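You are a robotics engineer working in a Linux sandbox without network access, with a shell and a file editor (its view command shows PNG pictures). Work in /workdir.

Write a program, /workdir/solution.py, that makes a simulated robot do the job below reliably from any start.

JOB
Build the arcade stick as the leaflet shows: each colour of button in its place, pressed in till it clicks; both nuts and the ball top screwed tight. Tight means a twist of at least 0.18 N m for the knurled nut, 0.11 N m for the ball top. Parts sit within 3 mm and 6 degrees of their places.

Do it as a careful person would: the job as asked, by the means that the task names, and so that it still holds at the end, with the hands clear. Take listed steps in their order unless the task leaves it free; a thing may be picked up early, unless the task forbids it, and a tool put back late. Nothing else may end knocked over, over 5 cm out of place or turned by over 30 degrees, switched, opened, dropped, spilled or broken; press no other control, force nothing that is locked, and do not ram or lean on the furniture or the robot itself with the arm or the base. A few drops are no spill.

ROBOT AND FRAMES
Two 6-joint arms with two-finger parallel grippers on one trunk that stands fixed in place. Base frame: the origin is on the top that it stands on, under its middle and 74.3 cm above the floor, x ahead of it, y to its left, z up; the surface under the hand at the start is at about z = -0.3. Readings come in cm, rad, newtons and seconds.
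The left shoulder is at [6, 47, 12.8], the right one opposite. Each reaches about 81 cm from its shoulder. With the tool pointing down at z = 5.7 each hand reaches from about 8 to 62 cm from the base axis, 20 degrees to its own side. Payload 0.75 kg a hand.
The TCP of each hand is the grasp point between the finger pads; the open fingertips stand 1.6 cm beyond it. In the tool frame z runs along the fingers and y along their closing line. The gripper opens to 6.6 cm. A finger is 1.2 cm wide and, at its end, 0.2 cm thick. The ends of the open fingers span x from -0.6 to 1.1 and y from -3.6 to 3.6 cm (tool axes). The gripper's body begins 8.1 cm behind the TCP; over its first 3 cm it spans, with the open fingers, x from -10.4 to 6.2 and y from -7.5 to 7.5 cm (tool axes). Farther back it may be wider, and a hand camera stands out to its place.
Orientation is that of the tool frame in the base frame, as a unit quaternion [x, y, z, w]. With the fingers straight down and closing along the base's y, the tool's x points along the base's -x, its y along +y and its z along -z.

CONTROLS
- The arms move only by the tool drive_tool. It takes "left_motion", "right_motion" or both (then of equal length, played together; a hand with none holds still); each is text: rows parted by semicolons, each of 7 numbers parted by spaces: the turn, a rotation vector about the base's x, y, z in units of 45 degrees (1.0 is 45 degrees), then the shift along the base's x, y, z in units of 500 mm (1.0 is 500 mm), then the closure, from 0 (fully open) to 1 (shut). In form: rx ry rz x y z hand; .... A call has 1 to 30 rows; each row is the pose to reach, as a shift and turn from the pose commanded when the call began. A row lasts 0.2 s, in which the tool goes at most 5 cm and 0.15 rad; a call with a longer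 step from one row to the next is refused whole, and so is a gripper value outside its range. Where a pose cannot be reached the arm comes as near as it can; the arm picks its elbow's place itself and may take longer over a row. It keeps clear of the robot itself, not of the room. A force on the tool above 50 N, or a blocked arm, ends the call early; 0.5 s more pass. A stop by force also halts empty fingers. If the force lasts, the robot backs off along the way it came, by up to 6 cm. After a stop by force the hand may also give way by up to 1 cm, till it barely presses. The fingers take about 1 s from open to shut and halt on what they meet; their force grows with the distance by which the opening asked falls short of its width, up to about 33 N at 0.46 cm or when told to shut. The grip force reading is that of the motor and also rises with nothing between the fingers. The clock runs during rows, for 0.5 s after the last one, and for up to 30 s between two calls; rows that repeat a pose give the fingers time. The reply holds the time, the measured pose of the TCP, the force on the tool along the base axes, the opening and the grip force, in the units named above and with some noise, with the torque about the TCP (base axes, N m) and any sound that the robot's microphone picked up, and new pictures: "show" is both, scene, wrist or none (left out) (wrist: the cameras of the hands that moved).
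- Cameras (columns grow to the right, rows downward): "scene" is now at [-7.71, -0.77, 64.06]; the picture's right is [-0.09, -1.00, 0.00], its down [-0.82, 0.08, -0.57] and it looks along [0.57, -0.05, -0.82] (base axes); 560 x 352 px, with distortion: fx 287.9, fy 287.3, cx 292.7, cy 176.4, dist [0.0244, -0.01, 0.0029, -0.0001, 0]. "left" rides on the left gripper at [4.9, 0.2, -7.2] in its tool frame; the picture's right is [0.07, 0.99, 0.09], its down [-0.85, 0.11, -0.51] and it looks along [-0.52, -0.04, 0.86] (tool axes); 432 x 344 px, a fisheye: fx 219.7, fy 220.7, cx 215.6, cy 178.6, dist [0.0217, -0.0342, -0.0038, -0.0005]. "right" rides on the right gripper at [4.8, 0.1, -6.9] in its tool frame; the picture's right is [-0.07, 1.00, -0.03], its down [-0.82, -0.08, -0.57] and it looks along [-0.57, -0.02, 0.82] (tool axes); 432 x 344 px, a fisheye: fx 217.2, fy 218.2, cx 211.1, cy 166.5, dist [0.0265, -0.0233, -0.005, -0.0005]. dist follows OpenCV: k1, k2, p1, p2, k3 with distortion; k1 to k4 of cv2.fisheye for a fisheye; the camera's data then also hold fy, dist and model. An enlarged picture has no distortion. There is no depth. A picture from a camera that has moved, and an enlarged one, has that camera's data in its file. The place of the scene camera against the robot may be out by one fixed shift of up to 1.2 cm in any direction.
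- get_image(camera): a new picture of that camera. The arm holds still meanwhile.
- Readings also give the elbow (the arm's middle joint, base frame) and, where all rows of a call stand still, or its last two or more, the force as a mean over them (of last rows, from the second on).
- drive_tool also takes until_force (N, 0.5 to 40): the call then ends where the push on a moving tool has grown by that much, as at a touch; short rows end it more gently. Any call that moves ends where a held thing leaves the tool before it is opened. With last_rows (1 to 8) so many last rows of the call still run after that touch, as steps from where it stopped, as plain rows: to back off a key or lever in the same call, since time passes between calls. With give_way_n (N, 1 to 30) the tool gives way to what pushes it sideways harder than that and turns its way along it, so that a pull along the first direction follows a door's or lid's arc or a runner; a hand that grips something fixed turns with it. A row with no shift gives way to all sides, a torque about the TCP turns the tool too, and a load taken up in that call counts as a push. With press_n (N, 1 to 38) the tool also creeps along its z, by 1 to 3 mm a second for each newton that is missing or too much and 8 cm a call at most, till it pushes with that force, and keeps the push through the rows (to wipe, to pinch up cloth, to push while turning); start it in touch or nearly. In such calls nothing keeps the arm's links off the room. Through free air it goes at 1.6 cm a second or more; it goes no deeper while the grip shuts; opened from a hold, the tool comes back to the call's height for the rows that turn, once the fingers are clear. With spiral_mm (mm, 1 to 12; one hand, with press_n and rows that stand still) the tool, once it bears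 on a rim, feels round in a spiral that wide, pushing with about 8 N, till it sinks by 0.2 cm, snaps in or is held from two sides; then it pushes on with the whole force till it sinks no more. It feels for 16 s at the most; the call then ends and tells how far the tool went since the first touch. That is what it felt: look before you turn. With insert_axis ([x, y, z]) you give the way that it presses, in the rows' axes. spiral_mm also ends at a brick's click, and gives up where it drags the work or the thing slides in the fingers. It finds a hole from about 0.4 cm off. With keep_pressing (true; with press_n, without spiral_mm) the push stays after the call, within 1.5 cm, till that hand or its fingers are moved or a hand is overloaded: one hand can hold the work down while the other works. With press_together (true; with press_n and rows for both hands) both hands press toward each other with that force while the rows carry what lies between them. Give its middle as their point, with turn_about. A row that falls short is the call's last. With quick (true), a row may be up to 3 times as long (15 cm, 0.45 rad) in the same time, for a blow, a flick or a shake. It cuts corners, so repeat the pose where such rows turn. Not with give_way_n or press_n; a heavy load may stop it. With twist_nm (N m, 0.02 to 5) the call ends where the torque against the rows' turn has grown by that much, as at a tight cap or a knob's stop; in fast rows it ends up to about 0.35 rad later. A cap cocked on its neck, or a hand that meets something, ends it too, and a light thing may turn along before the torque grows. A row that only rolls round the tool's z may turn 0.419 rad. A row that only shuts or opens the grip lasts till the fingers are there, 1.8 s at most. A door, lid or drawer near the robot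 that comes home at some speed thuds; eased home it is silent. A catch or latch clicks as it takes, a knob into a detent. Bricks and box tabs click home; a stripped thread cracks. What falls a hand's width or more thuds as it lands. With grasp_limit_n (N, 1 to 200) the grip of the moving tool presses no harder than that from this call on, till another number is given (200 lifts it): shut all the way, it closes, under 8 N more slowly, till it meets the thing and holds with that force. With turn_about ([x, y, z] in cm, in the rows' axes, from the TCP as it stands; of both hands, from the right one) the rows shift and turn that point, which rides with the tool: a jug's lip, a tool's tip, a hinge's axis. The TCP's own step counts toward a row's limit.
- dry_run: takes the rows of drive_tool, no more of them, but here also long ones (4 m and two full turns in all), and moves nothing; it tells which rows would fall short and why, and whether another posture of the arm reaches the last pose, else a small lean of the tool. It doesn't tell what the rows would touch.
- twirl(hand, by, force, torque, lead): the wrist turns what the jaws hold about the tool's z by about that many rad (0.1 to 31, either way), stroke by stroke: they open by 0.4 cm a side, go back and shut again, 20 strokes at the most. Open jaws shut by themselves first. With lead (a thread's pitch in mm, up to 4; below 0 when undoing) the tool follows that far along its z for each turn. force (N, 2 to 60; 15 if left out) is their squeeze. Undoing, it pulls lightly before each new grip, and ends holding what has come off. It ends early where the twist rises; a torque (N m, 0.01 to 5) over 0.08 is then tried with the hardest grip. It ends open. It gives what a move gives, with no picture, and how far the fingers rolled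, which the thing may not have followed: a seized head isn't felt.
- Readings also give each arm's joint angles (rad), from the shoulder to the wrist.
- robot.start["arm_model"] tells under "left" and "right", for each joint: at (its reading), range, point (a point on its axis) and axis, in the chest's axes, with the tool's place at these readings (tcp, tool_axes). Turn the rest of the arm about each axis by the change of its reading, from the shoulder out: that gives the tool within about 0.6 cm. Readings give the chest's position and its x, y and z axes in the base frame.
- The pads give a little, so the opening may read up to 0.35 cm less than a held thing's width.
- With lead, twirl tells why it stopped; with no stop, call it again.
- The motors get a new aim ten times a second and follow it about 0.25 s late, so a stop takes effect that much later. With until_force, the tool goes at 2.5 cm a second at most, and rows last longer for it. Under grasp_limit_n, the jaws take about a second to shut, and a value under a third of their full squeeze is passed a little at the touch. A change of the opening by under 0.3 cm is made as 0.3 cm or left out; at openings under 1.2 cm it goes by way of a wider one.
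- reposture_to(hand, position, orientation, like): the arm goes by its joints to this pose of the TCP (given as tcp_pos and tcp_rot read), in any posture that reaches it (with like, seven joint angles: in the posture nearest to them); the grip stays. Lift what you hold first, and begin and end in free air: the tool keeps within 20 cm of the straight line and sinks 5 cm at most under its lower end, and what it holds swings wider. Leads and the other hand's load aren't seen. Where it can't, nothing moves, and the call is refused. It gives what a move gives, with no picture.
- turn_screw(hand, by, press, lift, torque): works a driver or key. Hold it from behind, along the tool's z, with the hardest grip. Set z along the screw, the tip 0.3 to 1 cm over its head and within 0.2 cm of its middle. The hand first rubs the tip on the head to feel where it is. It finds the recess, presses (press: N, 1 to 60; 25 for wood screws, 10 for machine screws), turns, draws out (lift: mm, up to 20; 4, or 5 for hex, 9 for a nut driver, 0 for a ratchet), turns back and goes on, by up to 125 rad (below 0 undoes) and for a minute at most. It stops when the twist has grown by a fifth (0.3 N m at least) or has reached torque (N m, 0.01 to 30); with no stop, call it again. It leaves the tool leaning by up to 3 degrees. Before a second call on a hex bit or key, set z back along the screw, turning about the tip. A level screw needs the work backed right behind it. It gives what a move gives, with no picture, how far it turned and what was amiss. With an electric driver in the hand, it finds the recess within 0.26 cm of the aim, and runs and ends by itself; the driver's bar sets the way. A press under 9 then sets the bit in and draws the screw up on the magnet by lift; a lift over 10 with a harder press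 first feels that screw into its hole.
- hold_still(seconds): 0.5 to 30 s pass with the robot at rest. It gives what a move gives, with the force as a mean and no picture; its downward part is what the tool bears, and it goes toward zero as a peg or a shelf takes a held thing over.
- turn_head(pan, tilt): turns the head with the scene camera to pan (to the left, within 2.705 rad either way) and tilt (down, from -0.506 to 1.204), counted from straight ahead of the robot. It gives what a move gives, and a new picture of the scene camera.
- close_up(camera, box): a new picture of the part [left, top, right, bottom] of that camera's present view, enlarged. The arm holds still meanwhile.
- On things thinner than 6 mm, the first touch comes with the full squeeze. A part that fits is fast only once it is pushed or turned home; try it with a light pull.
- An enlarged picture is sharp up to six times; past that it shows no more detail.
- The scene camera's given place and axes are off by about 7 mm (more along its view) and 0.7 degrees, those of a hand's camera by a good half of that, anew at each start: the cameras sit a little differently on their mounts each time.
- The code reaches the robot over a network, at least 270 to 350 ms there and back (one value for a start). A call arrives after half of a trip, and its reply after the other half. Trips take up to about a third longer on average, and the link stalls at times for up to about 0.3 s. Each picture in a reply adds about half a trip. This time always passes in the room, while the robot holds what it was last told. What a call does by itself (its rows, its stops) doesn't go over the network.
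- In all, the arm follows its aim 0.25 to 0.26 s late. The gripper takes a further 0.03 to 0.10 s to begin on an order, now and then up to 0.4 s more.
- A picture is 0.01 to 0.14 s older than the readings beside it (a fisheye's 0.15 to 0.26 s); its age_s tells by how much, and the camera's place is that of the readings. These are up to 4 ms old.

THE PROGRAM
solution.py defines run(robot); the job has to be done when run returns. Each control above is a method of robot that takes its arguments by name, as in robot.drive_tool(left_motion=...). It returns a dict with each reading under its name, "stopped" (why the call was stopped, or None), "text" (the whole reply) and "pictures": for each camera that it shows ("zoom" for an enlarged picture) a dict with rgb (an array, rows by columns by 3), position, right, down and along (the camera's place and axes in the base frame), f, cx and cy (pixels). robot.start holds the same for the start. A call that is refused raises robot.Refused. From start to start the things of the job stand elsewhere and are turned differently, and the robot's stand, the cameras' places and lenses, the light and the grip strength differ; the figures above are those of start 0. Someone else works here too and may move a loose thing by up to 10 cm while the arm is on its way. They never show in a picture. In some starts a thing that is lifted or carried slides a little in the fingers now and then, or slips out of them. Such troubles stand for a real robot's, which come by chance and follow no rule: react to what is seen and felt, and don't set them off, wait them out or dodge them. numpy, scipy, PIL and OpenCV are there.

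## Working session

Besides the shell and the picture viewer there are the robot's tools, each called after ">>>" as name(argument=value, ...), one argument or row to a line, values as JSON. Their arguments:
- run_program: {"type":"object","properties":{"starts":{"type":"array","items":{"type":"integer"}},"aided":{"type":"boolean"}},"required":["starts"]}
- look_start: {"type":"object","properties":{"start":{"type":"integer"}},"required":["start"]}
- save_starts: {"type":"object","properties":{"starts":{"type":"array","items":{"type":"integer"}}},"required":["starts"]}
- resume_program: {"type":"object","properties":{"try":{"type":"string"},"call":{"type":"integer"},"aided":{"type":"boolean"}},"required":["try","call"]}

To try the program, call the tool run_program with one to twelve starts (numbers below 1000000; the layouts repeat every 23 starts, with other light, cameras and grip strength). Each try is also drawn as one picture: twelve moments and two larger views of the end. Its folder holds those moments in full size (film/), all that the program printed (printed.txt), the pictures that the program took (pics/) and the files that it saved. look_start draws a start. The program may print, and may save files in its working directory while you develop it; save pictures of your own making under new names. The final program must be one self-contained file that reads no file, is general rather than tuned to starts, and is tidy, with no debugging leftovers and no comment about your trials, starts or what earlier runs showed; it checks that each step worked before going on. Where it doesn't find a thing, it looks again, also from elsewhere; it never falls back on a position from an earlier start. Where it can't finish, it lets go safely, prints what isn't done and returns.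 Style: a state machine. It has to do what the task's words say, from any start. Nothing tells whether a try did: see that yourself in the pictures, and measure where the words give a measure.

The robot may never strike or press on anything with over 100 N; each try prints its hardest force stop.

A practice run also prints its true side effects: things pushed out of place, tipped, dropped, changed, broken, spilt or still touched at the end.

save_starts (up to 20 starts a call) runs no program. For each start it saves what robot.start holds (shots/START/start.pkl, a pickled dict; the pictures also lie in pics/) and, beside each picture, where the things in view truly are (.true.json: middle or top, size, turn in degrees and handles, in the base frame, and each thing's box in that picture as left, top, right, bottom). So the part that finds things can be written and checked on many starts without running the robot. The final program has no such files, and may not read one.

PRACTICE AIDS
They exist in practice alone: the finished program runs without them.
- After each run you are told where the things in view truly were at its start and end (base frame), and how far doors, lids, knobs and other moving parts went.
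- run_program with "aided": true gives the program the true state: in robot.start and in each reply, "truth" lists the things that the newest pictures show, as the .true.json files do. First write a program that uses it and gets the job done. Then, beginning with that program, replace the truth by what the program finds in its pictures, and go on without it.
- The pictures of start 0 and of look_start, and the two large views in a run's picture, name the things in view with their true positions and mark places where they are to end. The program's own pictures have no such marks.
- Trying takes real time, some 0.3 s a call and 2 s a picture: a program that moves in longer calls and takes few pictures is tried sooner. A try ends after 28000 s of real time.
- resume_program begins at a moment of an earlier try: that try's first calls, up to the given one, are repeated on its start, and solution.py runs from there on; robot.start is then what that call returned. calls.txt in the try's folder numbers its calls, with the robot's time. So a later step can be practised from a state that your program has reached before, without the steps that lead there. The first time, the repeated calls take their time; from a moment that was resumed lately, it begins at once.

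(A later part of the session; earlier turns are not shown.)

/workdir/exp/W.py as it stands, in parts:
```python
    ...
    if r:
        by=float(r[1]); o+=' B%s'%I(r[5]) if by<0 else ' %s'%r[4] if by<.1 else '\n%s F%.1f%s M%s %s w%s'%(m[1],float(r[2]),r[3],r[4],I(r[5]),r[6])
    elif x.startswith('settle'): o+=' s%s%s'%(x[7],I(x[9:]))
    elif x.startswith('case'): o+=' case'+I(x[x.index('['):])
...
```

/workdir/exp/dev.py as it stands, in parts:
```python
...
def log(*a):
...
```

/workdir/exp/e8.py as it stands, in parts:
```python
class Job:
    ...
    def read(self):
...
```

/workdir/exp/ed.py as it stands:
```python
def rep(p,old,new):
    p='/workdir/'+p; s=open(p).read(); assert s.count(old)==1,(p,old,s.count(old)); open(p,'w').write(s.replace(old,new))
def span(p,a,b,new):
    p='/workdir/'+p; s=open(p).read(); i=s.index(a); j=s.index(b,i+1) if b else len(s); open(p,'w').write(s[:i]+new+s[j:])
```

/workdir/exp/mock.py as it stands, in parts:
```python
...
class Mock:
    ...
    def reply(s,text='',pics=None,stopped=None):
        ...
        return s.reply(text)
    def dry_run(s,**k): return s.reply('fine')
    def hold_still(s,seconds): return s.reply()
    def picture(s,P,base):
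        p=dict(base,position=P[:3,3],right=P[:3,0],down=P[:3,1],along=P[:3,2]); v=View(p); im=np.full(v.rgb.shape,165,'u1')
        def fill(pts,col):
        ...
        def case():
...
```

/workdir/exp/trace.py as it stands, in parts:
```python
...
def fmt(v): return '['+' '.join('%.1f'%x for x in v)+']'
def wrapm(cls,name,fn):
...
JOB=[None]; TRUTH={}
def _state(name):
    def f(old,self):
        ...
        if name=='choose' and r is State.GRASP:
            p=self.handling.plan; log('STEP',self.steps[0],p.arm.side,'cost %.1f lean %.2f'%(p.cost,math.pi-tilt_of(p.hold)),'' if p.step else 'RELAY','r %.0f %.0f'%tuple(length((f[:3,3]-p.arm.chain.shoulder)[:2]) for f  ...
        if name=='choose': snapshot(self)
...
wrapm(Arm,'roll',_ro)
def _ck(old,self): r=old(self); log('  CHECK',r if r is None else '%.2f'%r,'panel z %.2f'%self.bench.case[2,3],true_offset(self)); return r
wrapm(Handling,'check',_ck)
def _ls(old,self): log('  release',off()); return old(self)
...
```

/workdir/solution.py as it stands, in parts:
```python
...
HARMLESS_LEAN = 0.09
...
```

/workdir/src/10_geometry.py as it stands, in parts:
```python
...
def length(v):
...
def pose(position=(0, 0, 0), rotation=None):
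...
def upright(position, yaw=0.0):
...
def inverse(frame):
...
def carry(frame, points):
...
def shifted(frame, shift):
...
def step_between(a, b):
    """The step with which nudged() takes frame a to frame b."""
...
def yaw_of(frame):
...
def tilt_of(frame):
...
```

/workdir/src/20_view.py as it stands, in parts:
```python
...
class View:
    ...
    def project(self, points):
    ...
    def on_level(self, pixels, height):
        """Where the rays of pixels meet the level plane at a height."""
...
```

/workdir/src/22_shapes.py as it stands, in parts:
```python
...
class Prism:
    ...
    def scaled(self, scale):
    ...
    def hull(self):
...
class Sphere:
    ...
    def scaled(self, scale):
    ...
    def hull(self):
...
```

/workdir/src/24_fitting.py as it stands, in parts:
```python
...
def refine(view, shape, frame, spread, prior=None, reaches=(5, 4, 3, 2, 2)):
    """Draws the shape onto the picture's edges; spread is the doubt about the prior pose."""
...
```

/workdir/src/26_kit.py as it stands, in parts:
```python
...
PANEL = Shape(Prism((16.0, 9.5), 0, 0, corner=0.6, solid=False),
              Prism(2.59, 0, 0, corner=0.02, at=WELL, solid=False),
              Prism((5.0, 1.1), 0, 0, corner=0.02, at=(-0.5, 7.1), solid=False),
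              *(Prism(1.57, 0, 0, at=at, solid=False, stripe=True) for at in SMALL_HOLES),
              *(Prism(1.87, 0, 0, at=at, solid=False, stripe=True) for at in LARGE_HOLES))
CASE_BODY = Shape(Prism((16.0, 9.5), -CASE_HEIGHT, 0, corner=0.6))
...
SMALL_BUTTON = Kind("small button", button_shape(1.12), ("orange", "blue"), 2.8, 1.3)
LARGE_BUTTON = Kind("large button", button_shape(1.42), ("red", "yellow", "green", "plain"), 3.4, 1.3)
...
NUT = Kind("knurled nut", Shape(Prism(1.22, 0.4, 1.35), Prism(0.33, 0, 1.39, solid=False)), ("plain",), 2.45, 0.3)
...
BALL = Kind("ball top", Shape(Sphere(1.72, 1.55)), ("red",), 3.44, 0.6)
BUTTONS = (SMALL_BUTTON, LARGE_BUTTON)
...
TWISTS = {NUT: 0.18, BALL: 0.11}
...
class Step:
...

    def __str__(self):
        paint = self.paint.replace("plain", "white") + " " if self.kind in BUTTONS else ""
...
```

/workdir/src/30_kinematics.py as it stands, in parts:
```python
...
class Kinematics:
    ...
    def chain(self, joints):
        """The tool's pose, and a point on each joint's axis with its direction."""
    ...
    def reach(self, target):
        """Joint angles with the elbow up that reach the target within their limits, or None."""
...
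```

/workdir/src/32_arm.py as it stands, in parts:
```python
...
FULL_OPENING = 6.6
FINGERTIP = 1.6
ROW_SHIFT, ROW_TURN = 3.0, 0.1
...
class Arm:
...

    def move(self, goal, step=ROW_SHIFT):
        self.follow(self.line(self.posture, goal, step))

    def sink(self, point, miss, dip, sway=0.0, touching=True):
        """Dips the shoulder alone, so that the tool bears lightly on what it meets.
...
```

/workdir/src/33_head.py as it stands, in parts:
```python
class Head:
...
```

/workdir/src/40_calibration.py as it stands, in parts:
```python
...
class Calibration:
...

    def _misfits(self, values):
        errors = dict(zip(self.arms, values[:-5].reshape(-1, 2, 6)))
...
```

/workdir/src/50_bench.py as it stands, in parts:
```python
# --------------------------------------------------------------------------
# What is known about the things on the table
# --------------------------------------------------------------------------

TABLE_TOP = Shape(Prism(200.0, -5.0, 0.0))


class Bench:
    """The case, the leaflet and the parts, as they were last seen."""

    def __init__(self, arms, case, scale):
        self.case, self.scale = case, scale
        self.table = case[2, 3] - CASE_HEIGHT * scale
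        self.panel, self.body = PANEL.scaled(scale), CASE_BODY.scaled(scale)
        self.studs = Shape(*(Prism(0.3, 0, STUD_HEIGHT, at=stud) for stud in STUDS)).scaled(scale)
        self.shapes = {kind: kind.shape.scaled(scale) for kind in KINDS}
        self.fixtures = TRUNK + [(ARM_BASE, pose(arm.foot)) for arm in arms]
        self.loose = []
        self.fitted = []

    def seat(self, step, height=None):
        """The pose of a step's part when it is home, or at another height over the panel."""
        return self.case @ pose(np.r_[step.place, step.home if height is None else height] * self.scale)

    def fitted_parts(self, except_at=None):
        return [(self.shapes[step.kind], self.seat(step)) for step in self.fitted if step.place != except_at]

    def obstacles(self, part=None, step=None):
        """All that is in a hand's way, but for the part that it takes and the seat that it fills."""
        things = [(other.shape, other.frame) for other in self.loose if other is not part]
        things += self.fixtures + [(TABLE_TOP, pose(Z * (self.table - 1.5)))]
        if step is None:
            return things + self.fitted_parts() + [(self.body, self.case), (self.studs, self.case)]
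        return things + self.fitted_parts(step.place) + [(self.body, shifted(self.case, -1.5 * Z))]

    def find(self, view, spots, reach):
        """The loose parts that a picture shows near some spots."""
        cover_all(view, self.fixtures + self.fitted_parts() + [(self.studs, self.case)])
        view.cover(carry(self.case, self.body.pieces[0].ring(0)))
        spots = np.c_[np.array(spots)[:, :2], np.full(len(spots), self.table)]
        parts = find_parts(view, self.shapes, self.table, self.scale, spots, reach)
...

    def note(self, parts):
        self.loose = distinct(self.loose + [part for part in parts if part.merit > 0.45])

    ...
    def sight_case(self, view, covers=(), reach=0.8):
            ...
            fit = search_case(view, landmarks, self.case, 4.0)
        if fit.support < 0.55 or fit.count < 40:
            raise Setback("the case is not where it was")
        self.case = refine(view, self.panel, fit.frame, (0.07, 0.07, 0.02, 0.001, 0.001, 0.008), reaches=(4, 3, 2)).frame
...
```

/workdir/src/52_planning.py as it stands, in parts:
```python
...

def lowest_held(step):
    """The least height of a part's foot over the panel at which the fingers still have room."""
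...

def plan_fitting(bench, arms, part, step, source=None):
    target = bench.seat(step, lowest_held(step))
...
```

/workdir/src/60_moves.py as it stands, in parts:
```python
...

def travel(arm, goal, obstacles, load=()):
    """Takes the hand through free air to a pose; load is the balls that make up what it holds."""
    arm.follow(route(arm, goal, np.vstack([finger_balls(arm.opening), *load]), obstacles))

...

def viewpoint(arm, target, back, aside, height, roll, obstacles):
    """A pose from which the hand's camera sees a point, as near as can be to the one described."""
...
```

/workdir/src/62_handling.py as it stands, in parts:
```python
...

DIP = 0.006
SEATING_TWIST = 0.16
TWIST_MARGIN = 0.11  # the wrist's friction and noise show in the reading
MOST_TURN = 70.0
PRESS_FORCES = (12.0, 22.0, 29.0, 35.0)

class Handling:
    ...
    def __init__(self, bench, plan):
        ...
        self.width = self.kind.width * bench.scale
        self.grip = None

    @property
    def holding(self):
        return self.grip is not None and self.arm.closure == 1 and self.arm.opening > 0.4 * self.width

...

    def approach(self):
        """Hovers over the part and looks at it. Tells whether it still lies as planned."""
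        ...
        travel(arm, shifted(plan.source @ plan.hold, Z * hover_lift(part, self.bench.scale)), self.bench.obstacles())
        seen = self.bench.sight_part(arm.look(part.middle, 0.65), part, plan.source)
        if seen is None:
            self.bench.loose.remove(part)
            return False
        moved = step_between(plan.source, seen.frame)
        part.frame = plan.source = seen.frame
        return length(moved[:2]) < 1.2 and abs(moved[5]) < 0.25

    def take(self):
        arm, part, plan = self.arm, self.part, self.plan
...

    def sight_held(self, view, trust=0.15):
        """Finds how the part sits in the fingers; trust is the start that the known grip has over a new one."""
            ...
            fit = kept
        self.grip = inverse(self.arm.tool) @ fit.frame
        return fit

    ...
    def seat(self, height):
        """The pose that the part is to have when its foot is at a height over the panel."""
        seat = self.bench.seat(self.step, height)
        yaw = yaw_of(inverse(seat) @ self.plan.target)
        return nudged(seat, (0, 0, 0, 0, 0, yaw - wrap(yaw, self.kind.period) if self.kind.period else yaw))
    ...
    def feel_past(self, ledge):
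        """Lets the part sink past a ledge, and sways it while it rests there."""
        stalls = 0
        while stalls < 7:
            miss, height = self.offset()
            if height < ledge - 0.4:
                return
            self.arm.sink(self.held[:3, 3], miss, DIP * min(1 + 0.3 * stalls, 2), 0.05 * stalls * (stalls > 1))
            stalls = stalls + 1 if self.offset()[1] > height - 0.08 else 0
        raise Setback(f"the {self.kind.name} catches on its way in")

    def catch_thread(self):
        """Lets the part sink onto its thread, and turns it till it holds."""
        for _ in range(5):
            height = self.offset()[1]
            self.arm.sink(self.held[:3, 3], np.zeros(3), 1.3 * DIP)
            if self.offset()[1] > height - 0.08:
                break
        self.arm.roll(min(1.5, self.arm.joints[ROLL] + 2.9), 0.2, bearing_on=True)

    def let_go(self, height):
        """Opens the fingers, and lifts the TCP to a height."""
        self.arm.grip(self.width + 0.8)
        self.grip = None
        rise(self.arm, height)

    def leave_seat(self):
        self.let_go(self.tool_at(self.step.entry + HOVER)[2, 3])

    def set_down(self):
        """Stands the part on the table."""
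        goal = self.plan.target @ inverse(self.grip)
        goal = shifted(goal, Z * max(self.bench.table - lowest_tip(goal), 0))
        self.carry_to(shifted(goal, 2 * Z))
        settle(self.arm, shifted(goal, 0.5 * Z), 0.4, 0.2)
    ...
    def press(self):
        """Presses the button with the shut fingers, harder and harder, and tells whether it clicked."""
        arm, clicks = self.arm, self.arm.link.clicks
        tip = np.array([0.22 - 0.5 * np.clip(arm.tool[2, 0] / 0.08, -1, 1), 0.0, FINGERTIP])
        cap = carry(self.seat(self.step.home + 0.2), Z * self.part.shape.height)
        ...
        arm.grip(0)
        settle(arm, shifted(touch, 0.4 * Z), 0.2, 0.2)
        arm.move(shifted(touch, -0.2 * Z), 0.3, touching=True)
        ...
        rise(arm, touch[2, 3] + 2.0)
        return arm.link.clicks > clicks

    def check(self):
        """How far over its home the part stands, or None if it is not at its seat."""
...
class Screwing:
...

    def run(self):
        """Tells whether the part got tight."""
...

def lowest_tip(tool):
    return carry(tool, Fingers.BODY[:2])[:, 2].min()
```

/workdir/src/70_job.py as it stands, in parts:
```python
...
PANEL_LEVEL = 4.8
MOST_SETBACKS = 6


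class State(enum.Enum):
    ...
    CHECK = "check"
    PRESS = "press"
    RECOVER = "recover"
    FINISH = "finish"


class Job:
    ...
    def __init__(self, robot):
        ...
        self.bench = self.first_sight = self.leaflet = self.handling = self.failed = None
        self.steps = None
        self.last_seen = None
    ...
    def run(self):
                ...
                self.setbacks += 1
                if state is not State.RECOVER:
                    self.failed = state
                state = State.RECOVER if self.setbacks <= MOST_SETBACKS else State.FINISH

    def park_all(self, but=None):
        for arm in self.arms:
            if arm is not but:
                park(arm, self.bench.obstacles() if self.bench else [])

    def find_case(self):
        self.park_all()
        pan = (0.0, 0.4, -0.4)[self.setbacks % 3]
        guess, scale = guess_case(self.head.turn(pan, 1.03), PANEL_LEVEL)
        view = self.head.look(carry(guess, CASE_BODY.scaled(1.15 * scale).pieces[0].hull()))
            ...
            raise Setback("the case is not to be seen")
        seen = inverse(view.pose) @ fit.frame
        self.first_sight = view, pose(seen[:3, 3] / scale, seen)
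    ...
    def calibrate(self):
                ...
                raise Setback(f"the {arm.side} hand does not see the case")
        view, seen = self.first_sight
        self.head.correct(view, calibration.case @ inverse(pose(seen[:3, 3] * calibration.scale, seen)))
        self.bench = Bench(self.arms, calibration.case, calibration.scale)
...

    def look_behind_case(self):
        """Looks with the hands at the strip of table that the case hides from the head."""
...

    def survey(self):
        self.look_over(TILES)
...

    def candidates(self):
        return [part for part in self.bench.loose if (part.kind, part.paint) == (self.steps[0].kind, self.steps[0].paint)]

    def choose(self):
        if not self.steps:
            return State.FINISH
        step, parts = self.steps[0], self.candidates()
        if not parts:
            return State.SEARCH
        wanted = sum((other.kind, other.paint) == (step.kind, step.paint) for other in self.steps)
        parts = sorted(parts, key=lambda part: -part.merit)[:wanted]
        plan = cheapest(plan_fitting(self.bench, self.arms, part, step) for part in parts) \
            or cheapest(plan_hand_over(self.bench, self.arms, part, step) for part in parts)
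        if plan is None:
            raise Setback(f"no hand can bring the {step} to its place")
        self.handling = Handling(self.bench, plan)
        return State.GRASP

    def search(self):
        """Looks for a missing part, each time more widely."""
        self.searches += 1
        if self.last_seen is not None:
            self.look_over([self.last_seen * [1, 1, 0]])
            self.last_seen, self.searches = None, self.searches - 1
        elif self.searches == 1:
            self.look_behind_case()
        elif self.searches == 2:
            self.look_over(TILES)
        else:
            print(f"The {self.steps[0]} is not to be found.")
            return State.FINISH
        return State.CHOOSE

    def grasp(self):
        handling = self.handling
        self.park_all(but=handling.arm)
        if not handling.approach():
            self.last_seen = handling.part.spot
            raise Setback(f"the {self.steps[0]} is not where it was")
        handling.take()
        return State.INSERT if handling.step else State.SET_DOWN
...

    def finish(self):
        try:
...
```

```bash
cd /workdir/exp && cat > _e.py <<'EOF'
from ed import *
H='src/62_handling.py'
span(H,'DIP = ','PRESS_FORCES','''DIP = 0.006
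# Where a part that catches is tried next, along and across the arm.
PROBES = ((0.0, 0.0), (0.15, 0.0), (-0.15, 0.12), (0.0, -0.24), (-0.15, 0.12))
''')
rep(H,'''        self.grip = None

    @property
    def holding''','''        self.grip = None
        self.amends, self.catches = np.zeros(3), 0

    @property
    def holding''')
rep(H,'''            self.bench.loose.remove(part)
            return False
        moved = step_between(plan.source, seen.frame)
        part.frame = plan.source = seen.frame
''','''            self.bench.loose.remove(part)
            return False
        frame = self.at_height(seen.frame, self.bench.table) if self.kind is BALL else seen.frame
        moved = step_between(plan.source, frame)
        part.frame = plan.source = frame
''')
rep(H,'''    def approach(self):''','''    def at_height(self, frame, height):
        """A pose of the part slid along the camera's line of sight, on which a picture tells least."""
        sight = carry(frame, Z * self.part.shape.height / 2) - carry(self.arm.tool, self.arm.mount[:3, 3])
        return shifted(frame, sight / sight[2] * (height - frame[2, 3]))

    def approach(self):''')
span(H,'    def take(self):','    def sight_held','''    def take(self, floor):
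        """Grips and lifts the part; the fingertips go no lower than the floor."""
        arm, part, plan = self.arm, self.part, self.plan
        goal = plan.source @ plan.hold
        on_floor = lowest_tip(goal) < floor
        goal = shifted(goal, Z * max(floor + 0.1 - lowest_tip(goal), 0))
        clear = carry(plan.source, Z * part.shape.height)[2] + 0.4 - lowest_tip(goal)
        opening = min(self.width + 1.4, FULL_OPENING)
        arm.open_to(opening)
        settle(arm, shifted(goal, Z * clear), min(0.25, (opening - self.width) / 4), 0.3)
        settle(arm, goal, 0.15, 0.1 if part.shape.height < 1.6 and not on_floor else 0.2, tries=4)
        if on_floor:
            touch_down(arm)
        grip = inverse(arm.tool) @ plan.source
        arm.grip(0)
        if abs(arm.opening + 0.15 - self.width) > 0.4:
            raise Setback(f"the fingers did not close on the {self.kind.name}")
        self.grip = shifted(grip, -Y * grip[1, 3])
        self.bench.loose.remove(part)
        rise(arm, goal[2, 3] + hover_lift(part, self.bench.scale))
        self.sight_held(arm.look(carry(self.held, Z), 0.6), trust=0)

''')
rep(H,'''        self.grip = inverse(self.arm.tool) @ fit.frame
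        return fit''','''        held = self.at_height(fit.frame, self.held[2, 3]) if self.kind is BALL else fit.frame
        self.grip = inverse(self.arm.tool) @ held
        return fit''')
rep(H,'''        seat = self.bench.seat(self.step, height)
''','''        seat = shifted(self.bench.seat(self.step, height), self.amends)
''')
span(H,'''        stalls = 0
        while''','    def let_go','''        stalls = 0
        while stalls < 5:
            miss, height = self.offset()
            if height < ledge - 0.4:
                return
            self.arm.sink(self.held[:3, 3], miss, DIP * min(1 + 0.3 * stalls, 2), 0.05 * stalls * (stalls > 1))
            stalls = stalls + 1 if self.offset()[1] > height - 0.08 else 0
        self.amend(ledge)
        raise Setback(f"the {self.kind.name} catches on its way in")

    def amend(self, ledge):
        """Corrects the aim by the height at which the part has come to rest on a ledge."""
        held = self.held
        probe = turn(Z * self.arm.bearing(held[:3, 3]))[:, :2] @ PROBES[self.catches % len(PROBES)]
        error = (held - self.at_height(held, self.seat(ledge)[2, 3]))[:3, 3]
        self.amends = self.amends + error * min(1, 0.5 / max(length(error), 1e-6)) + probe
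        self.catches += 1

    def catch_thread(self):
        """Lets the part sink onto its thread, and turns it till it holds."""
        touch_down(self.arm)
        self.arm.roll(min(1.5, self.arm.joints[ROLL] + 2.9), 0.2, keep_aim=True)

''')
rep(H,'''        self.let_go(self.tool_at(self.step.entry + HOVER)[2, 3])
''','''        self.let_go(self.tool_at(self.step.entry + HOVER)[2, 3])
        self.amends = np.zeros(3)
''')
span(H,'    def set_down(self):','        goal = shifted(goal, Z * max(self.bench.table - ','''    def set_down(self):
        """Stands the part on the table."""
        hold = inverse(self.grip)
        goal = (plan_setting_down(self.bench, self.arm, self.part, hold) if self.step else self.plan.target) @ hold
''')
rep(H,'''and tells whether it clicked."""''','''till it clicks."""''')
rep(H,'''        return arm.link.clicks > clicks
''','')
span(H,'    def check(self):','\n\ndef lowest_tip','''    def sight_seated(self):
        """The pose in which the part stands at its seat, or None if it is not there."""
        self.arm.grip(FULL_OPENING)
        view = self.arm.look(self.seat(self.step.home)[:3, 3], 0.72)
        self.bench.sight_case(view)
        seat = self.seat(self.step.home)
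        spread = (0.08, 0.08, 0.3, 0.02, 0.02, 0.02 if self.kind.period else 1e-4)
        fit = max((refine(view, self.part.shape, shifted(seat, Z * height), spread)
                   for height in np.arange(-0.2, self.step.entry - self.step.home + 0.3, 0.2)),
                  key=lambda fit: fit.support)
        return fit.frame if fit.support > 0.45 else None
''')
open('../src/64_screwing.py','w').write('''# --------------------------------------------------------------------------
# Screwing a part down
# --------------------------------------------------------------------------

TWIST_MARGIN = 0.11  # the wrist's friction and noise show in the reading
SEAT_STIFFNESS = 0.8  # N m for each radian that a part is turned on after it has met its seat
MOST_TURN = 60.0
MOST_STRAIN = 0.7  # a longer turn under load means that the pads slip or the case turns along


class Screwing:
    """Turns a part that stands on its thread down and tight."""

    def __init__(self, bench, arm, step):
        self.bench, self.arm, self.step = bench, arm, step
        self.width = step.kind.width * bench.scale
        self.stroke, self.start, self.lift = plan_turning(bench, arm, step)
        self.wanted = TWISTS[step.kind] + TWIST_MARGIN
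        self.turned = self.twist = 0.0

    def run(self):
        arm, over = self.arm, shifted(self.start, Z * self.lift)
        arm.open_to(self.width + 1.6)
        travel(arm, over, self.bench.obstacles())
        known = self.bench.seat(self.step)
        self.bench.sight_case(arm.look(known[:3, 3], 0.72))
        self.start = shifted(self.start, (self.bench.seat(self.step) - known)[:3, 3])
        while self.turned < MOST_TURN:
            self.take_hold()
            tight = self.make_stroke()
            arm.grip(self.width + 1.6)
            if tight:
                rise(arm, over[2, 3])
                return
            arm.move(shifted(arm.tool, 0.4 * Z), 0.4)
            arm.roll(arm.posture[ROLL] - self.stroke / 2, 0.4, keep_aim=True)
        raise Setback(f"the {self.step} does not come down on its seat")

    def take_hold(self):
        settle(self.arm, self.start, 0.13, 0.2, tries=4)
        self.arm.grip(0)
        if abs(self.arm.opening + 0.15 - self.width) > 0.4:
            raise Setback(f"the fingers did not close on the {self.step}")

    def make_stroke(self):
        """Turns in steps that cannot overshoot the wanted twist by much, and tells whether it was reached."""
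        left, strain = self.stroke, 0.0
        while left > 0 or self.twist >= self.wanted:
            angle = float(np.clip((self.wanted + 0.08 - self.twist) / SEAT_STIFFNESS, 0.04, min(max(left, 0.04), 0.41)))
            self.arm.roll(angle, 0.21)
            left, self.turned = left - angle, self.turned + angle
            before, self.twist = self.twist, self.arm.twist
            if min(before, self.twist) >= self.wanted:
                return True
            strain = strain + angle if min(before, self.twist) > self.wanted - 0.08 else 0.0
            if strain > MOST_STRAIN:
                raise Setback(f"the {self.step} gives way before it is tight")
        return False
''')
rep('src/60_moves.py','''def viewpoint(''','''def touch_down(arm):
    """Lowers the hand, which is all but in touch, till it bears lightly on what lies under it."""
    for _ in range(5):
        height = arm.tool[2, 3]
        arm.sink(carry(arm.tool, Z * FINGERTIP), np.zeros(3), 1.3 * DIP)
        if arm.tool[2, 3] > height - 0.08:
            return


def viewpoint(''')
rep(H,'DIP = 0.006\n','')
rep('src/60_moves.py','''

def travel(''','''
DIP = 0.006  # how far the shoulder's aim leads when the hand feels its way down


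def travel(''')
J='src/70_job.py'
rep(J,'''    PRESS = "press"
''','''    PRESS = "press"
    RESEAT = "reseat"
    FIND_CASE_AGAIN = "find_case_again"
''')
rep(J,'''MOST_SETBACKS = 6
''','''MOST_SETBACKS = 9
# How far over its home a part may seem to stand when it has been let go.
MOST_PROUD = {SMALL_BUTTON: 1.2, LARGE_BUTTON: 1.2, NUT: 1.05, BALL: 1.05}
''')
span(J,'        self.steps = None','    def run(self)','''        self.steps = self.last_seen = None
        self.setbacks = self.searches = self.doubts = self.clicks = 0
        self.tight = False

''')
span(J,'    def look_behind_case','    def survey','''    def look_closely(self, spots):
        """Looks with the hands at spots of the table, till the part that is missing turns up."""
        bench = self.bench
        for spot in spots:
            arm = min(self.arms, key=lambda arm: length(spot - arm.foot))
            tool = viewpoint(arm, spot, min(2, length(spot - arm.foot) - 24), 0, 18, 0, bench.obstacles())
            if tool is None or self.candidates():
                continue
            self.park_all(but=arm)
            arm.open_to(FULL_OPENING)
            travel(arm, tool, bench.obstacles())
            seen = bench.find(arm.look(spot, 0.55), spot + grid((-4, 4), (-4, 4), (0,), 0)[:, :3], 4.5)
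            bench.note(seen, outdating=True)

    def spots_by_promise(self):
        """All spots of the table: first those that the head cannot see, or near where the part was lost."""
        bench, eye = self.bench, self.head.whole.eye
        solid = bench.fixtures + [(bench.body, bench.case)]

        def remoteness(spot):
            hidden = clearance((np.linspace(spot, eye, 40), np.zeros(40)), solid) < 3.0
            return (25.0 if self.last_seen is None else length((spot - self.last_seen)[:2])) + 15.0 * (not hidden)

        spots = grid(np.arange(0.0, 61, 10), np.arange(-50.0, 51, 10), (bench.table,), 0)[:, :3]
        return sorted((spot for spot in spots if clearance((spot[None] + 2.5 * Z, np.zeros(1)), solid) > -2), key=remoteness)

''')
span(J,'    def candidates','    def finish','''    def candidates(self):
        return [part for part in self.bench.loose if self.steps[0].takes(part)]

    def surplus(self):
        """Parts of which more were seen than the kit has, so that some of them are something else."""
        return [part for part in self.bench.loose if sum(step.takes(part) for step in self.steps)
                < sum((other.kind, other.paint) == (part.kind, part.paint) for other in self.bench.loose)]

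    def choose(self):
        if not self.steps:
            return State.FINISH
        bench, step, parts = self.bench, self.steps[0], self.candidates()
        if not parts:
            return State.SEARCH
        parts = sorted(parts, key=lambda part: -part.merit)[:sum(other.takes(parts[0]) for other in self.steps)]
        plan = cheapest(plan_fitting(bench, self.arms, part, step) for part in parts)
        if plan is None or plan.cost > 3 * RELAY_COST:
            plan = cheapest([plan, *(plan_relay(bench, self.arms, part, step) for part in parts)])
        if plan is None:
            self.lose(parts[0], parts[0].spot)
            raise Setback(f"no hand can bring the {step} to its place")
        self.handling = Handling(bench, plan)
        return State.GRASP

    def lose(self, part, near):
        """Gives up what was known about a part's place."""
        self.bench.loose = [other for other in self.bench.loose if other is not part]
        self.last_seen, self.searches = near * [1, 1, 0], 0

    def search(self):
        """Looks for the part that is missing, each time in another way."""
        self.searches += 1
        if self.searches == 1:
            self.look_over([] if self.last_seen is None else [self.last_seen])
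        elif self.searches == 2:
            self.look_closely([part.spot for part in self.surplus()] + self.spots_by_promise()[:8])
        elif self.searches == 3:
            self.look_over(TILES)
        elif self.searches == 4:
            self.look_closely(self.spots_by_promise()[8:])
        else:
            print(f"The {self.steps[0]} is not to be found.")
            return State.FINISH
        return State.CHOOSE

    def grasp(self):
        handling = self.handling
        self.park_all(but=handling.arm)
        self.last_seen, self.searches = handling.part.spot * [1, 1, 0], 0
        if not handling.approach():
            raise Setback(f"the {self.steps[0]} is not where it was")
        handling.take(self.bench.table)
        return State.INSERT if handling.step else State.SET_DOWN

    def set_down(self):
        self.handling.set_down()
        return State.CHOOSE

    def insert(self):
        self.handling.insert()
        self.bench.fitted.append(self.steps[0])
        self.handling.leave_seat()
        return State.CHECK

    def check(self):
        """Makes sure that the part is in its seat, and that it has clicked or is tight if it has to."""
        handling, step = self.handling, self.steps[0]
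        if step.kind in BUTTONS and self.link.clicks > self.clicks:
            return self.step_done()
        frame = handling.sight_seated()
        proud = math.inf if frame is None else step_between(self.bench.seat(step), frame)[2]
        if proud > (0.45 if self.tight else MOST_PROUD.get(step.kind, 0.3)):
            return self.doubt(frame)
        if step.kind in BUTTONS:
            return State.PRESS
        return State.SCREW if step.kind in TWISTS and not self.tight else self.step_done()

    def doubt(self, frame):
        """Looks from other sides at a part that does not seem to be in its seat, before that is believed."""
        handling, step = self.handling, self.steps[0]
        self.doubts += 1
        if self.doubts % 3:
            handling.look_from(1.2 * (-1) ** self.doubts)
            return State.CHECK
        if self.tight:
            self.tight = False
            raise Setback(f"the {step} binds before it is down")
        if frame is not None:
            handling.part.frame = handling.plan.source = frame
            return State.RESEAT
        self.bench.fitted.remove(step)
        self.lose(handling.part, self.bench.seat(step)[:3, 3])
        raise Setback(f"the {step} is not in its seat")

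    def press(self):
        self.handling.press()
        if self.link.clicks == self.clicks:
            raise Setback(f"the {self.steps[0]} did not click")
        return State.CHECK

    def screw(self):
        screwing = max((Screwing(self.bench, arm, self.steps[0]) for arm in (self.handling.arm, *self.arms)),
                       key=lambda screwing: screwing.stroke)
        if not screwing.stroke:
            raise Setback(f"no hand can turn the {self.steps[0]}")
        self.park_all(but=screwing.arm)
        self.handling.arm = screwing.arm
        screwing.run()
        self.tight = True
        return State.CHECK

    def reseat(self):
        """Takes up again a part that has stuck on its way in."""
        self.setbacks += 1
        self.bench.fitted.remove(self.steps[0])
        self.bench.loose.append(self.handling.part)
        self.handling.hover()
        self.handling.take(self.bench.case[2, 3] + lowest_floor(self.steps[0]) * self.bench.scale)
        return State.INSERT

    def step_done(self):
        self.steps.pop(0)
        self.setbacks = self.searches = self.doubts = 0
        self.clicks, self.tight, self.last_seen = self.link.clicks, False, None
        return State.CHOOSE

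    def recover(self):
        """Gets the hand clear after a setback, and decides where to take the work up again."""
        handling, (state, setback) = self.handling, self.failed
        if state in (State.FIND_CASE, State.READ_LEAFLET, State.CALIBRATE):
            return State.FIND_CASE
        if state in (State.SURVEY, State.CHOOSE, State.SEARCH, State.FIND_CASE_AGAIN):
            return state
        arm = handling.arm
        if handling.holding:
            rise(arm, handling.free_height())
        else:
            if handling.grip is not None:
                self.lose(handling.part, arm.tool[:3, 3])
            if state is State.GRASP:
                arm.bad_stances.append(handling.plan.source @ handling.plan.hold)
            handling.let_go(arm.tool[2, 3] + 3.0)
        return State.FIND_CASE_AGAIN if isinstance(setback, CaseLost) else self.resume()

    def resume(self):
        handling = self.handling
        if handling.holding:
            return State.INSERT if handling.step and handling.catches < len(PROBES) else State.SET_DOWN
        if self.steps[0] in self.bench.fitted:
            handling.look_from(0.0)
            return State.CHECK
        return State.CHOOSE

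    def find_case_again(self):
        """Finds the case with the head after the hand has lost sight of it."""
        bench = self.bench
        view, fit, scale = self.spot_case(bench.case[2, 3])
        bench.case = upright(view.on_level(view.project(fit.frame[:3, 3]), bench.case[2, 3]), yaw_of(fit.frame))
        return self.resume()

''')
span(J,'    def find_case(self):','        seen = inverse(view.pose) @ fit.frame','''    def spot_case(self, level):
        """A picture of the head's camera, the case's fit in it, and the size that goes with this level of its panel."""
        self.park_all()
        guess, scale = guess_case(self.head.turn((0.0, 0.4, -0.4)[self.setbacks % 3], 1.03), level)
        view = self.head.look(carry(guess, CASE_BODY.scaled(1.15 * scale).pieces[0].hull()))
        fit = search_case(view, PANEL.scaled(scale), guess, 2.0)
        if fit.support < 0.4:
            raise Setback("the case is not to be seen")
        return view, fit, scale

    def find_case(self):
        view, fit, scale = self.spot_case(PANEL_LEVEL)
''')
rep(J,'view, fit, scale = self.spot_case(bench.case[2, 3])','view, fit, _ = self.spot_case(bench.case[2, 3])')
span(J,'''                if state is not State.RECOVER:''','    def park_all','''                if state is not State.RECOVER:
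                    self.failed = state, setback
                state = State.RECOVER
            if state and self.setbacks > MOST_SETBACKS:
                state = State.FINISH

''')
rep(J,'''        try:
            self.park_all()
''','''        try:
            if self.handling and self.handling.holding:
                rise(self.handling.arm, self.handling.free_height())
                self.handling.set_down()
            elif self.handling:
                self.handling.let_go(self.handling.arm.tool[2, 3])
            self.park_all()
''')
rep(J,'''        view, seen = self.first_sight
''','''        if not calibration.consistent():
            raise Setback("the case has moved while the hands looked at it")
        view, seen = self.first_sight
''')
rep('src/40_calibration.py','''    def _misfits(self''','''    def consistent(self):
        return np.abs(self._misfits(self.values)).max() < 12

    def _misfits(self''')
rep('src/26_kit.py','''    def __str__(self):''','''    def takes(self, part):
        return (part.kind, part.paint) == (self.kind, self.paint)

    def __str__(self):''')
rep('src/50_bench.py','''    def note(self, parts):
        self.loose = distinct(self.loose + [part for part in parts if part.merit > 0.45])''','''    def note(self, parts, outdating=False):
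        """Adds parts that were seen. Those from a better view outdate what was known at their spots."""
        better = [part for part in parts if outdating and part.merit > 0.65]
        kept = [old for old in self.loose if all(length((old.spot - new.spot)[:2]) > 2 for new in better)]
        self.loose = distinct(kept + [part for part in parts if part.merit > 0.45])''')
rep('src/50_bench.py','raise Setback("the case is not where it was")','raise CaseLost("the case is not where it was")')
rep('src/50_bench.py','''

class Bench:''','''

class CaseLost(Setback):
    """A hand's camera does not show the case where it was."""


class Bench:''')
span('src/52_planning.py','def lowest_held','def plan_fitting','''def lowest_floor(step):
    """The height over the panel of what lies round a part's seat."""
    return 0.5 if step.home > 0.4 else 0.0


def lowest_held(step):
    """The least height of a part's foot over the panel at which the fingers still have room."""
    return max(step.home, lowest_floor(step) - step.kind.tips + 0.1)


''')
span(H,'    def approach(self):','        seen = self.bench.sight_part','''    def hover(self):
        lift = hover_lift(self.part, self.bench.scale)
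        self.arm.open_to(FULL_OPENING)
        travel(self.arm, shifted(self.plan.source @ self.plan.hold, Z * lift), self.bench.obstacles())

    def approach(self):
        """Hovers over the part and looks at it. Tells whether it still lies as planned."""
        arm, part, plan = self.arm, self.part, self.plan
        self.hover()
''')
rep(H,'''    def let_go(self, height):''','''    def free_height(self):
        """A height of the TCP at which the part in the hand is clear of its seat."""
        over_seat = self.tool_at(self.step.entry + HOVER)[2, 3] if self.step else 0.0
        return max(self.arm.tool[2, 3] + 1.5, over_seat)

    def let_go(self, height):''')
rep(H,'''    def sight_seated(self):''','''    def look_from(self, roll):
        """Takes the empty hand over the seat, turned by an angle."""
        seat, obstacles = self.bench.seat(self.step, self.step.entry)[:3, 3], self.bench.obstacles()
        tool = viewpoint(self.arm, seat, 1.0, 0.0, seat[2] + 6.5, roll, obstacles)
        if tool is not None:
            self.arm.open_to(FULL_OPENING)
            travel(self.arm, tool, obstacles)

    def sight_seated(self):''')
span(H,'''        tip = np.array([0.22''','''        settle(arm, shifted(touch, 0.4''','''        tool = self.seat(self.step.home) @ self.plan.hold
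        tip = np.array([0.22 - 0.5 * np.clip(tool[2, 0] / 0.08, -1, 1), 0.0, FINGERTIP])
        cap = carry(self.seat(self.step.home + 0.2), Z * self.part.shape.height)
        touch = pose(cap - tool[:3, :3] @ tip, tool)
        arm.grip(0)
        if length(step_between(arm.tool, tool)[3:]) > 0.15:
            travel(arm, shifted(touch, 2.0 * Z), self.bench.obstacles())
''')
rep('exp/trace.py','''def _ck(old,self): r=old(self); log('  CHECK',r if r is None else '%.2f'%r,''','''def _ck(old,self): r=old(self); log('  CHECK',r if r is None else '%.2f'%step_between(self.bench.seat(self.step),r)[2],''')
rep('exp/trace.py',"wrapm(Handling,'check',_ck)","""wrapm(Handling,'sight_seated',_ck)
def _co(old,self): log('misfit %.1f'%np.abs(self._misfits(self.values)).max()); return old(self)
wrapm(Calibration,'consistent',_co)
def _am(old,self,l): old(self,l); log('  amends',fmt(self.amends*10))
wrapm(Handling,'amend',_am)""")
EOF
python3 _e.py && cd .. && ./build.sh exp/dev.py exp/trace.py && (python3 exp/mock.py 1 slip3 move5 & python3 exp/mock.py 7 & python3 exp/mock.py 4 & wait) 2>&1 | tail -20
```

```text
CRASH
MOCK 4 calls 88 time 141 seated 0 clicked 0
CRASH
MOCK 1 calls 83 time 129 seated 0 clicked 0
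CRASH
MOCK 7 calls 86 time 137 seated 0 clicked 0
```

```bash
cd /workdir && tail -n 8 /tmp/mock/4/log.txt | cut -c1-200
```

```text
    self.handling.insert()
    ~~~~~~~~~~~~~~~~~~~~^^
  File "/workdir/solution.py", line 1834, in insert
    arm.move(self.tool_at(lowest_held(step)), 0.6, touching=True)
    ~~~~~~~~^^^^^^^^^^^^^^^^^^^^^^^^^^^^^^^^^^^^^^^^^^^^^^^^^^^^^
TypeError: Arm.move() got an unexpected keyword argument 'touching'

  88  141.3 real time 69
```

```bash
cd /workdir/exp && cat > _e.py <<'EOF'
from ed import *
span('src/32_arm.py','    def move(self','    def sink','''    def move(self, goal, step=ROW_SHIFT, touching=False):
        self.follow(self.line(self.posture, goal, step), touching)

''')
rep('src/70_job.py','''            return State.CHECK
        return State.CHOOSE

    def find_case_again''','''            return State.CHECK
        return State.CHOOSE if handling.part in self.bench.loose else State.SEARCH

    def find_case_again''')
rep('exp/mock.py',"    def dry_run(s,**k): return s.reply('fine')","""    def dry_run(s,**k):
        h=list(k)[0][:-7]; r=np.array(list(k.values())[0].split(';')[-1].split(),float); c=pose(s.cmd[h][:3,3]+50*r[3:6],turn(r[:3]*math.pi/4)@s.cmd[h][:3,:3])
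        a=[a for a in JOB[0].arms if a.side==h][0]; q=a.chain.reach(c)
        return s.reply('every row is in reach' if q is not None and leeway(a,q+a.offsets)>0 else 'would fall short')""")
EOF
python3 _e.py && cd .. && ./build.sh exp/dev.py exp/trace.py && (python3 exp/mock.py 1 slip3 move5 & python3 exp/mock.py 7 & python3 exp/mock.py 4 & wait) 2>&1 | tail -20; for s in 1 7 4; do grep -c dry_run /tmp/mock/$s/log.txt; grep -E "RELAY|lean [1-9-]|lean 0.[1-9]|real time|misfit" /tmp/mock/$s/log.txt; done
```

```text
INSERT: the case is not where it was
INSERT: the case is not where it was
INSERT: the case is not where it was
INSERT: the case is not where it was
INSERT: the case is not where it was
INSERT: the case is not where it was
INSERT: the case is not where it was
INSERT: the case is not where it was
Not done: joystick unit, square gate, mounting plate, knurled nut, knurled nut, dust washer, shaft sleeve, ball top
MOCK 1 calls 443 time 915 seated 10 clicked 10
CHECK: the case is not where it was
SCREW: the fingers did not close on the knurled nut
CHECK: the knurled nut is not in its seat
The knurled nut is not to be found.
Not done: knurled nut, dust washer, shaft sleeve, ball top
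MOCK 4 calls 753 time 1670 seated 14 clicked 10
CHECK: the knurled nut is not in its seat
The knurled nut is not to be found.
Not done: knurled nut, dust washer, shaft sleeve, ball top
MOCK 7 calls 919 time 2234 seated 14 clicked 10
12
  31   68.0 misfit 0.6
 199  344.3 STEP red large button right cost 1.3 lean 0.16  r 15 37
 262  471.7 STEP red large button right cost 4.2 lean 0.38  r 13 42
 443  915.2 real time 172
15
  31   71.2 misfit 0.6
 515 1167.6 STEP green large button right cost 2.4 lean 0.26  r 14 32
 682 1531.5 STEP knurled nut left cost 6.1 lean 0.38  r 12 51
 919 2234.4 real time 360
10
  33   73.3 misfit 0.4
  75  113.2 STEP orange small button right cost 2.1 lean 0.26  r 42 62
  98  160.2 STEP blue small button left cost 2.4 lean 0.26  r 64 49
 203  380.7 STEP white large button right cost 1.4 lean 0.16  r 44 60
 753 1670.2 real time 194
```

```bash
cd /workdir && grep -A16 "STEP joy" /tmp/mock/1/log.txt | cut -c1-130 | tail -n 12; grep -B3 -m2 "CHECK None" /tmp/mock/7/log.txt | cut -c1-130; grep -B4 -m1 "SETBACK check" /tmp/mock/4/log.txt | cut -c1-130; sed -n 38,41p exp/mock.py; sed -n 93,111p exp/mock.py; grep -E "search" /tmp/mock/7/log.txt | cut -c1-50 | head
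```

```text
 382  721.4   held 0.95 [-0.0 -0.1 0.0 0.0 -0.0 0.0] open 5.20/5.41
 382  721.4 SETBACK insert the case is not where it was
 388  740.3   held 0.94 [-0.0 -0.0 -0.1 -0.0 -0.0 -0.0] open 5.20/5.41
 388  740.3 SETBACK insert the case is not where it was
 394  759.2   held 0.95 [0.0 0.0 0.0 0.0 0.0 0.0] open 5.20/5.41
 394  759.2 SETBACK insert the case is not where it was
 400  778.1   held 0.95 [0.0 0.0 0.0 -0.0 0.0 -0.0] open 5.20/5.41
 400  778.1 SETBACK insert the case is not where it was
 406  797.0   held 0.95 [0.0 -0.0 0.0 0.0 0.0 0.0] open 5.20/5.41
 406  797.0 SETBACK insert the case is not where it was
 412  815.9   held 0.95 [-0.0 -0.0 -0.0 0.0 -0.0 -0.0] open 5.20/5.41
 412  815.9 SETBACK insert the case is not where it was
 703 1582.2     roll 1.50 got 1.497  M 0.00 lead 3 at [-4.1 2.0 12.9] w 2.43 g 0
 703 1582.2   release miss [7.1 2.7 0.0] z 0.85
 707 1588.3   case 0.93 197 [-0.2 0.1 0.6 -0.0 -0.2 0.1]
 707 1588.3   CHECK None panel z 5.07 
 710 1595.7   case 0.83 296 [-0.0 -0.2 -0.1 0.1 0.1 -0.0]
 710 1595.7   CHECK None panel z 5.06 
 368  708.6   case 0.64 80 [0.2 0.1 0.5 0.4 -0.0 0.4]
 368  708.6   sight miss [0.1 -0.7 0.4] z 0.36 
 369  710.5     trim 6 miss [0.0 -0.3 -0.0] z 0.04 F 0
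 369  710.5   release miss [0.0 -0.3 -0.0] z 0.04
 373  717.0 SETBACK check the case is not where it was
    def drop(s,h):
        t=s.held[h][0]; s.held[h]=None; p=carry(inverse(s.case),t.frame[:3,3])/s.scale
        t.step=next((k for k in s.steps if k.kind is t.kind and length(p[:2]-k.place)<.4),None)
        t.frame=upright(carry(s.case,np.r_[t.step.place,t.step.home]*s.scale) if t.step else [*t.frame[:2,3],s.table],yaw_of(t.frame))
        big=cv2.resize(im,None,fx=3,fy=3); S=s.case@np.diag([s.scale]*3+[1])
        prism(SHEET.pieces[0],s.sheet,(235,235,235)); D=s.sheet@pose(DRAWING_MIDDLE)@np.diag([DRAWING_SCALE]*3+[1]); fill(carry(D,np.c_[PANEL_CORNERS,np.zeros(4)]),(45,55,120))
        for at,n in zip(SMALL_HOLES+LARGE_HOLES,s.paints): fill(carry(D,Prism(1.4,0,0,at=at).ring(0)),np.array(INKS[n])*225)
        def case():
            prism(CASE_BODY.pieces[0],S,(50,65,150))
            for pc in PANEL.pieces[1:]:
                if pc.stripe:
                    for dr,col in((.09,(230,150,60)),(-.09,(50,65,150)),(-.37,(10,10,10))): fill(carry(S,Prism(pc.half[0]+dr,0,0,at=pc.at).ring(0)),col)
                else: fill(carry(S,pc.ring(0)),(15,15,15))
        def part(t):
            for pc in t.shape.pieces: prism(pc,t.frame,RGB[t.paint],s.case[2,3]-t.frame[2,3] if t.step else -99)
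        inhand=[x[0] for x in s.held.values() if x]
        for t in s.things:
            if not t.step and t not in inhand: part(t)
        case()
        for t in sorted(s.things,key=lambda t:t.frame[2,3]+50*(t in inhand)):
            if t.step or t in inhand or not CASE_BODY.pieces[0].hides(carry(inverse(s.case),t.frame[None,:3,3]+Z)/s.scale,carry(inverse(s.case),v.eye)/s.scale)[0]: part(t)
        for h in s.K:
            for f in Fingers(s.w[h]).both(Fingers.BODY[:8]): fill(carry(s.tool(h),f),(40,40,40))
 231  426.9 search 11 knur-pla 100 (7,34); squa-ye
 257  517.7 search 11 squa-yel 100 (43,38); ball-r
 278  540.6 search 11 squa-yel 100 (43,38); ball-r
 326  704.9 search 11 squa-yel 100 (43,38); dust-r
 407  880.9 search 8 squa-yel 100 (43,38); dust-re
 429  957.1 search 8 squa-yel 100 (43,38); dust-re
 450  980.0 search 8 squa-yel 100 (43,38); dust-re
 507 1167.6 search 9 squa-yel 100 (43,38); dust-re
 718 1618.0 search 3 dust-red 100 (35,16); ball-re
 739 1696.1 search 3 dust-red 100 (35,16); ball-re
```

```bash
cd /workdir && python3 - <<'EOF'
import glob,re,collections,numpy as np
D=collections.defaultdict(list)
for d in sorted(glob.glob('runs/019_*')):
    L=open(d+'/log.txt').read().split('\n')
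    for i,l in enumerate(L):
        if 'STEP' in l: name=re.search(r'(\w+) (left|right)',l)[1]
        m=re.search(r'case (0\S+) (\d+)',l)
        if m: D[name].append((float(m[1]),int(m[2])))
        if 'case is not' in l: print(d,L[i-1][:80],l[:40])
for k,v in D.items(): v=np.array(v); print(k,len(v),np.percentile(v[:,0],[0,10,50]).round(2),np.percentile(v[:,1],[0,10,50]))
EOF
sed -n 37,54p src/42_case.py
```

```text
runs/019_start11  817 1542.6 SETBACK screw something is in the hand's way  822 1549.7 SETBACK check the case is no
runs/019_start11  822 1549.7 SETBACK check the case is not where it was  826 1556.6 SETBACK check the case is no
runs/019_start11  826 1556.6 SETBACK check the case is not where it was  830 1563.6 SETBACK check the case is no
runs/019_start2  467  923.5   held 0.92 [-0.1 -0.2 0.2 -0.1 0.0 0.1] open 5.69/5.73  467  923.5 SETBACK insert the case is n
button 161 [0.71 0.89 0.97] [142. 230. 368.]
unit 8 [0.74 0.77 0.9 ] [ 76.   95.6 217. ]
gate 12 [0.69 0.72 0.86] [110.  112.9 174. ]
plate 8 [0.83 0.84 0.95] [40.  40.7 69.5]
nut 36 [0.64 0.71 0.81] [153.  167.5 270. ]
washer 6 [0.73 0.77 0.82] [170.  170.  175.5]
sleeve 6 [0.74 0.78 0.86] [226.  236.5 273.5]
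top 18 [0.78 0.82 0.85] [221.  224.7 280.5]
def search_case(view, panel, frame, reach_cm):
    """Fits the panel from a pose that may be some centimetres and degrees off."""
    anchor = X * 4.0
    starts = []
    for yaw, farther in itertools.product((-0.06, -0.03, 0, 0.03, 0.06), (-0.04, 0, 0.04)):
        turned = shifted(nudged(frame, (0, 0, 0, 0, 0, yaw)), (carry(frame, anchor) - view.eye) * farther)
        for merit, shift in best_shifts(view, panel, turned, reach_cm, keep=2):
            point = carry(turned, anchor)
            swung = turn_between(point - view.eye, view.rays(view.project(point) + shift))
            starts.append((merit, pose(view.eye, swung) @ shifted(turned, -view.eye)))
    starts.sort(key=lambda start: -start[0])
    best = Fit(frame, 0.0, 0, np.zeros((6, 6)))
    for _, start in starts[:6]:
        fit = refine(view, panel, start, LOOSE, reaches=(12, 10, 8, 6, 5, 4, 3, 2, 2))
        best = max(best, fit, key=lambda fit: fit.support)
        if best.support > 0.85:
            break
    return best
```

```bash
cd /workdir/exp && cat > _e.py <<'EOF'
from ed import *
rep('src/50_bench.py','if fit.support < 0.55 or fit.count < 40:','if fit.support < 0.5 or fit.count < 20:')
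rep('src/62_handling.py','''        self.arm.roll(min(1.5, self.arm.joints[ROLL] + 2.9), 0.2, keep_aim=True)''','''        lean = max(math.pi - tilt_of(self.arm.tool), 0.06)
        self.arm.roll(min(HARMLESS_LEAN / lean, self.arm.joints[ROLL] + 2.9), 0.2, keep_aim=True)''')
rep('exp/trace.py',"math.pi-tilt_of(p.hold))","math.asin(-p.hold[2,0]))")
rep('exp/W.py',"o+=' B%s'%I(r[5]) if by<0 else ' %s'%r[4] if by<.1 else '\\n%s F%.1f%s M%s %s w%s'%(m[1],float(r[2]),r[3],r[4],I(r[5]),r[6])",
 "o+=last+' B%s\\n'%I(r[5]) if by<0 else ' %d'%round(100*float(r[4]))+r[3]; last=' %s w%s'%(I(r[5]),r[6])")
rep('exp/W.py',"o=''","o=last=''")
EOF
python3 _e.py && cd .. && echo 'PICK=[10,12,13,15,16,17]' > exp/pick.py && cat > exp/e14.py <<'EOF'
def _ms(old,self):
    r=old(self)
    if r and self.step.kind is BALL:
        log('OVER')
        for i in range(12): self.arm.roll(0.06,0.2)
    return r
wrapm(Screwing,'make_stroke',_ms)
EOF
./build.sh exp/dev.py exp/trace.py exp/pick.py exp/e14.py && (python3 exp/mock.py 7 & python3 exp/mock.py 2 & wait) 2>&1 | tail -20; grep STEP /tmp/mock/7/log.txt
```

```text
The arcade stick is built.
MOCK 2 calls 336 time 688 seated 6 clicked 0
SCREW: the fingers did not close on the knurled nut
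CHECK: the knurled nut is not in its seat
SCREW: the fingers did not close on the knurled nut
CHECK: the knurled nut is not in its seat
The knurled nut is not to be found.
Not done: knurled nut, dust washer, shaft sleeve, ball top
MOCK 7 calls 477 time 1210 seated 2 clicked 0
  69  104.1 STEP joystick unit left cost 0.1 lean -0.00  r 28 55
  88  143.3 STEP mounting plate left cost 1.7 lean -0.00  r 44 55
 113  185.4 STEP knurled nut left cost 6.7 lean -0.38  r 12 58
 192  373.2 STEP knurled nut right cost 2.8 lean -0.00  r 49 57
```

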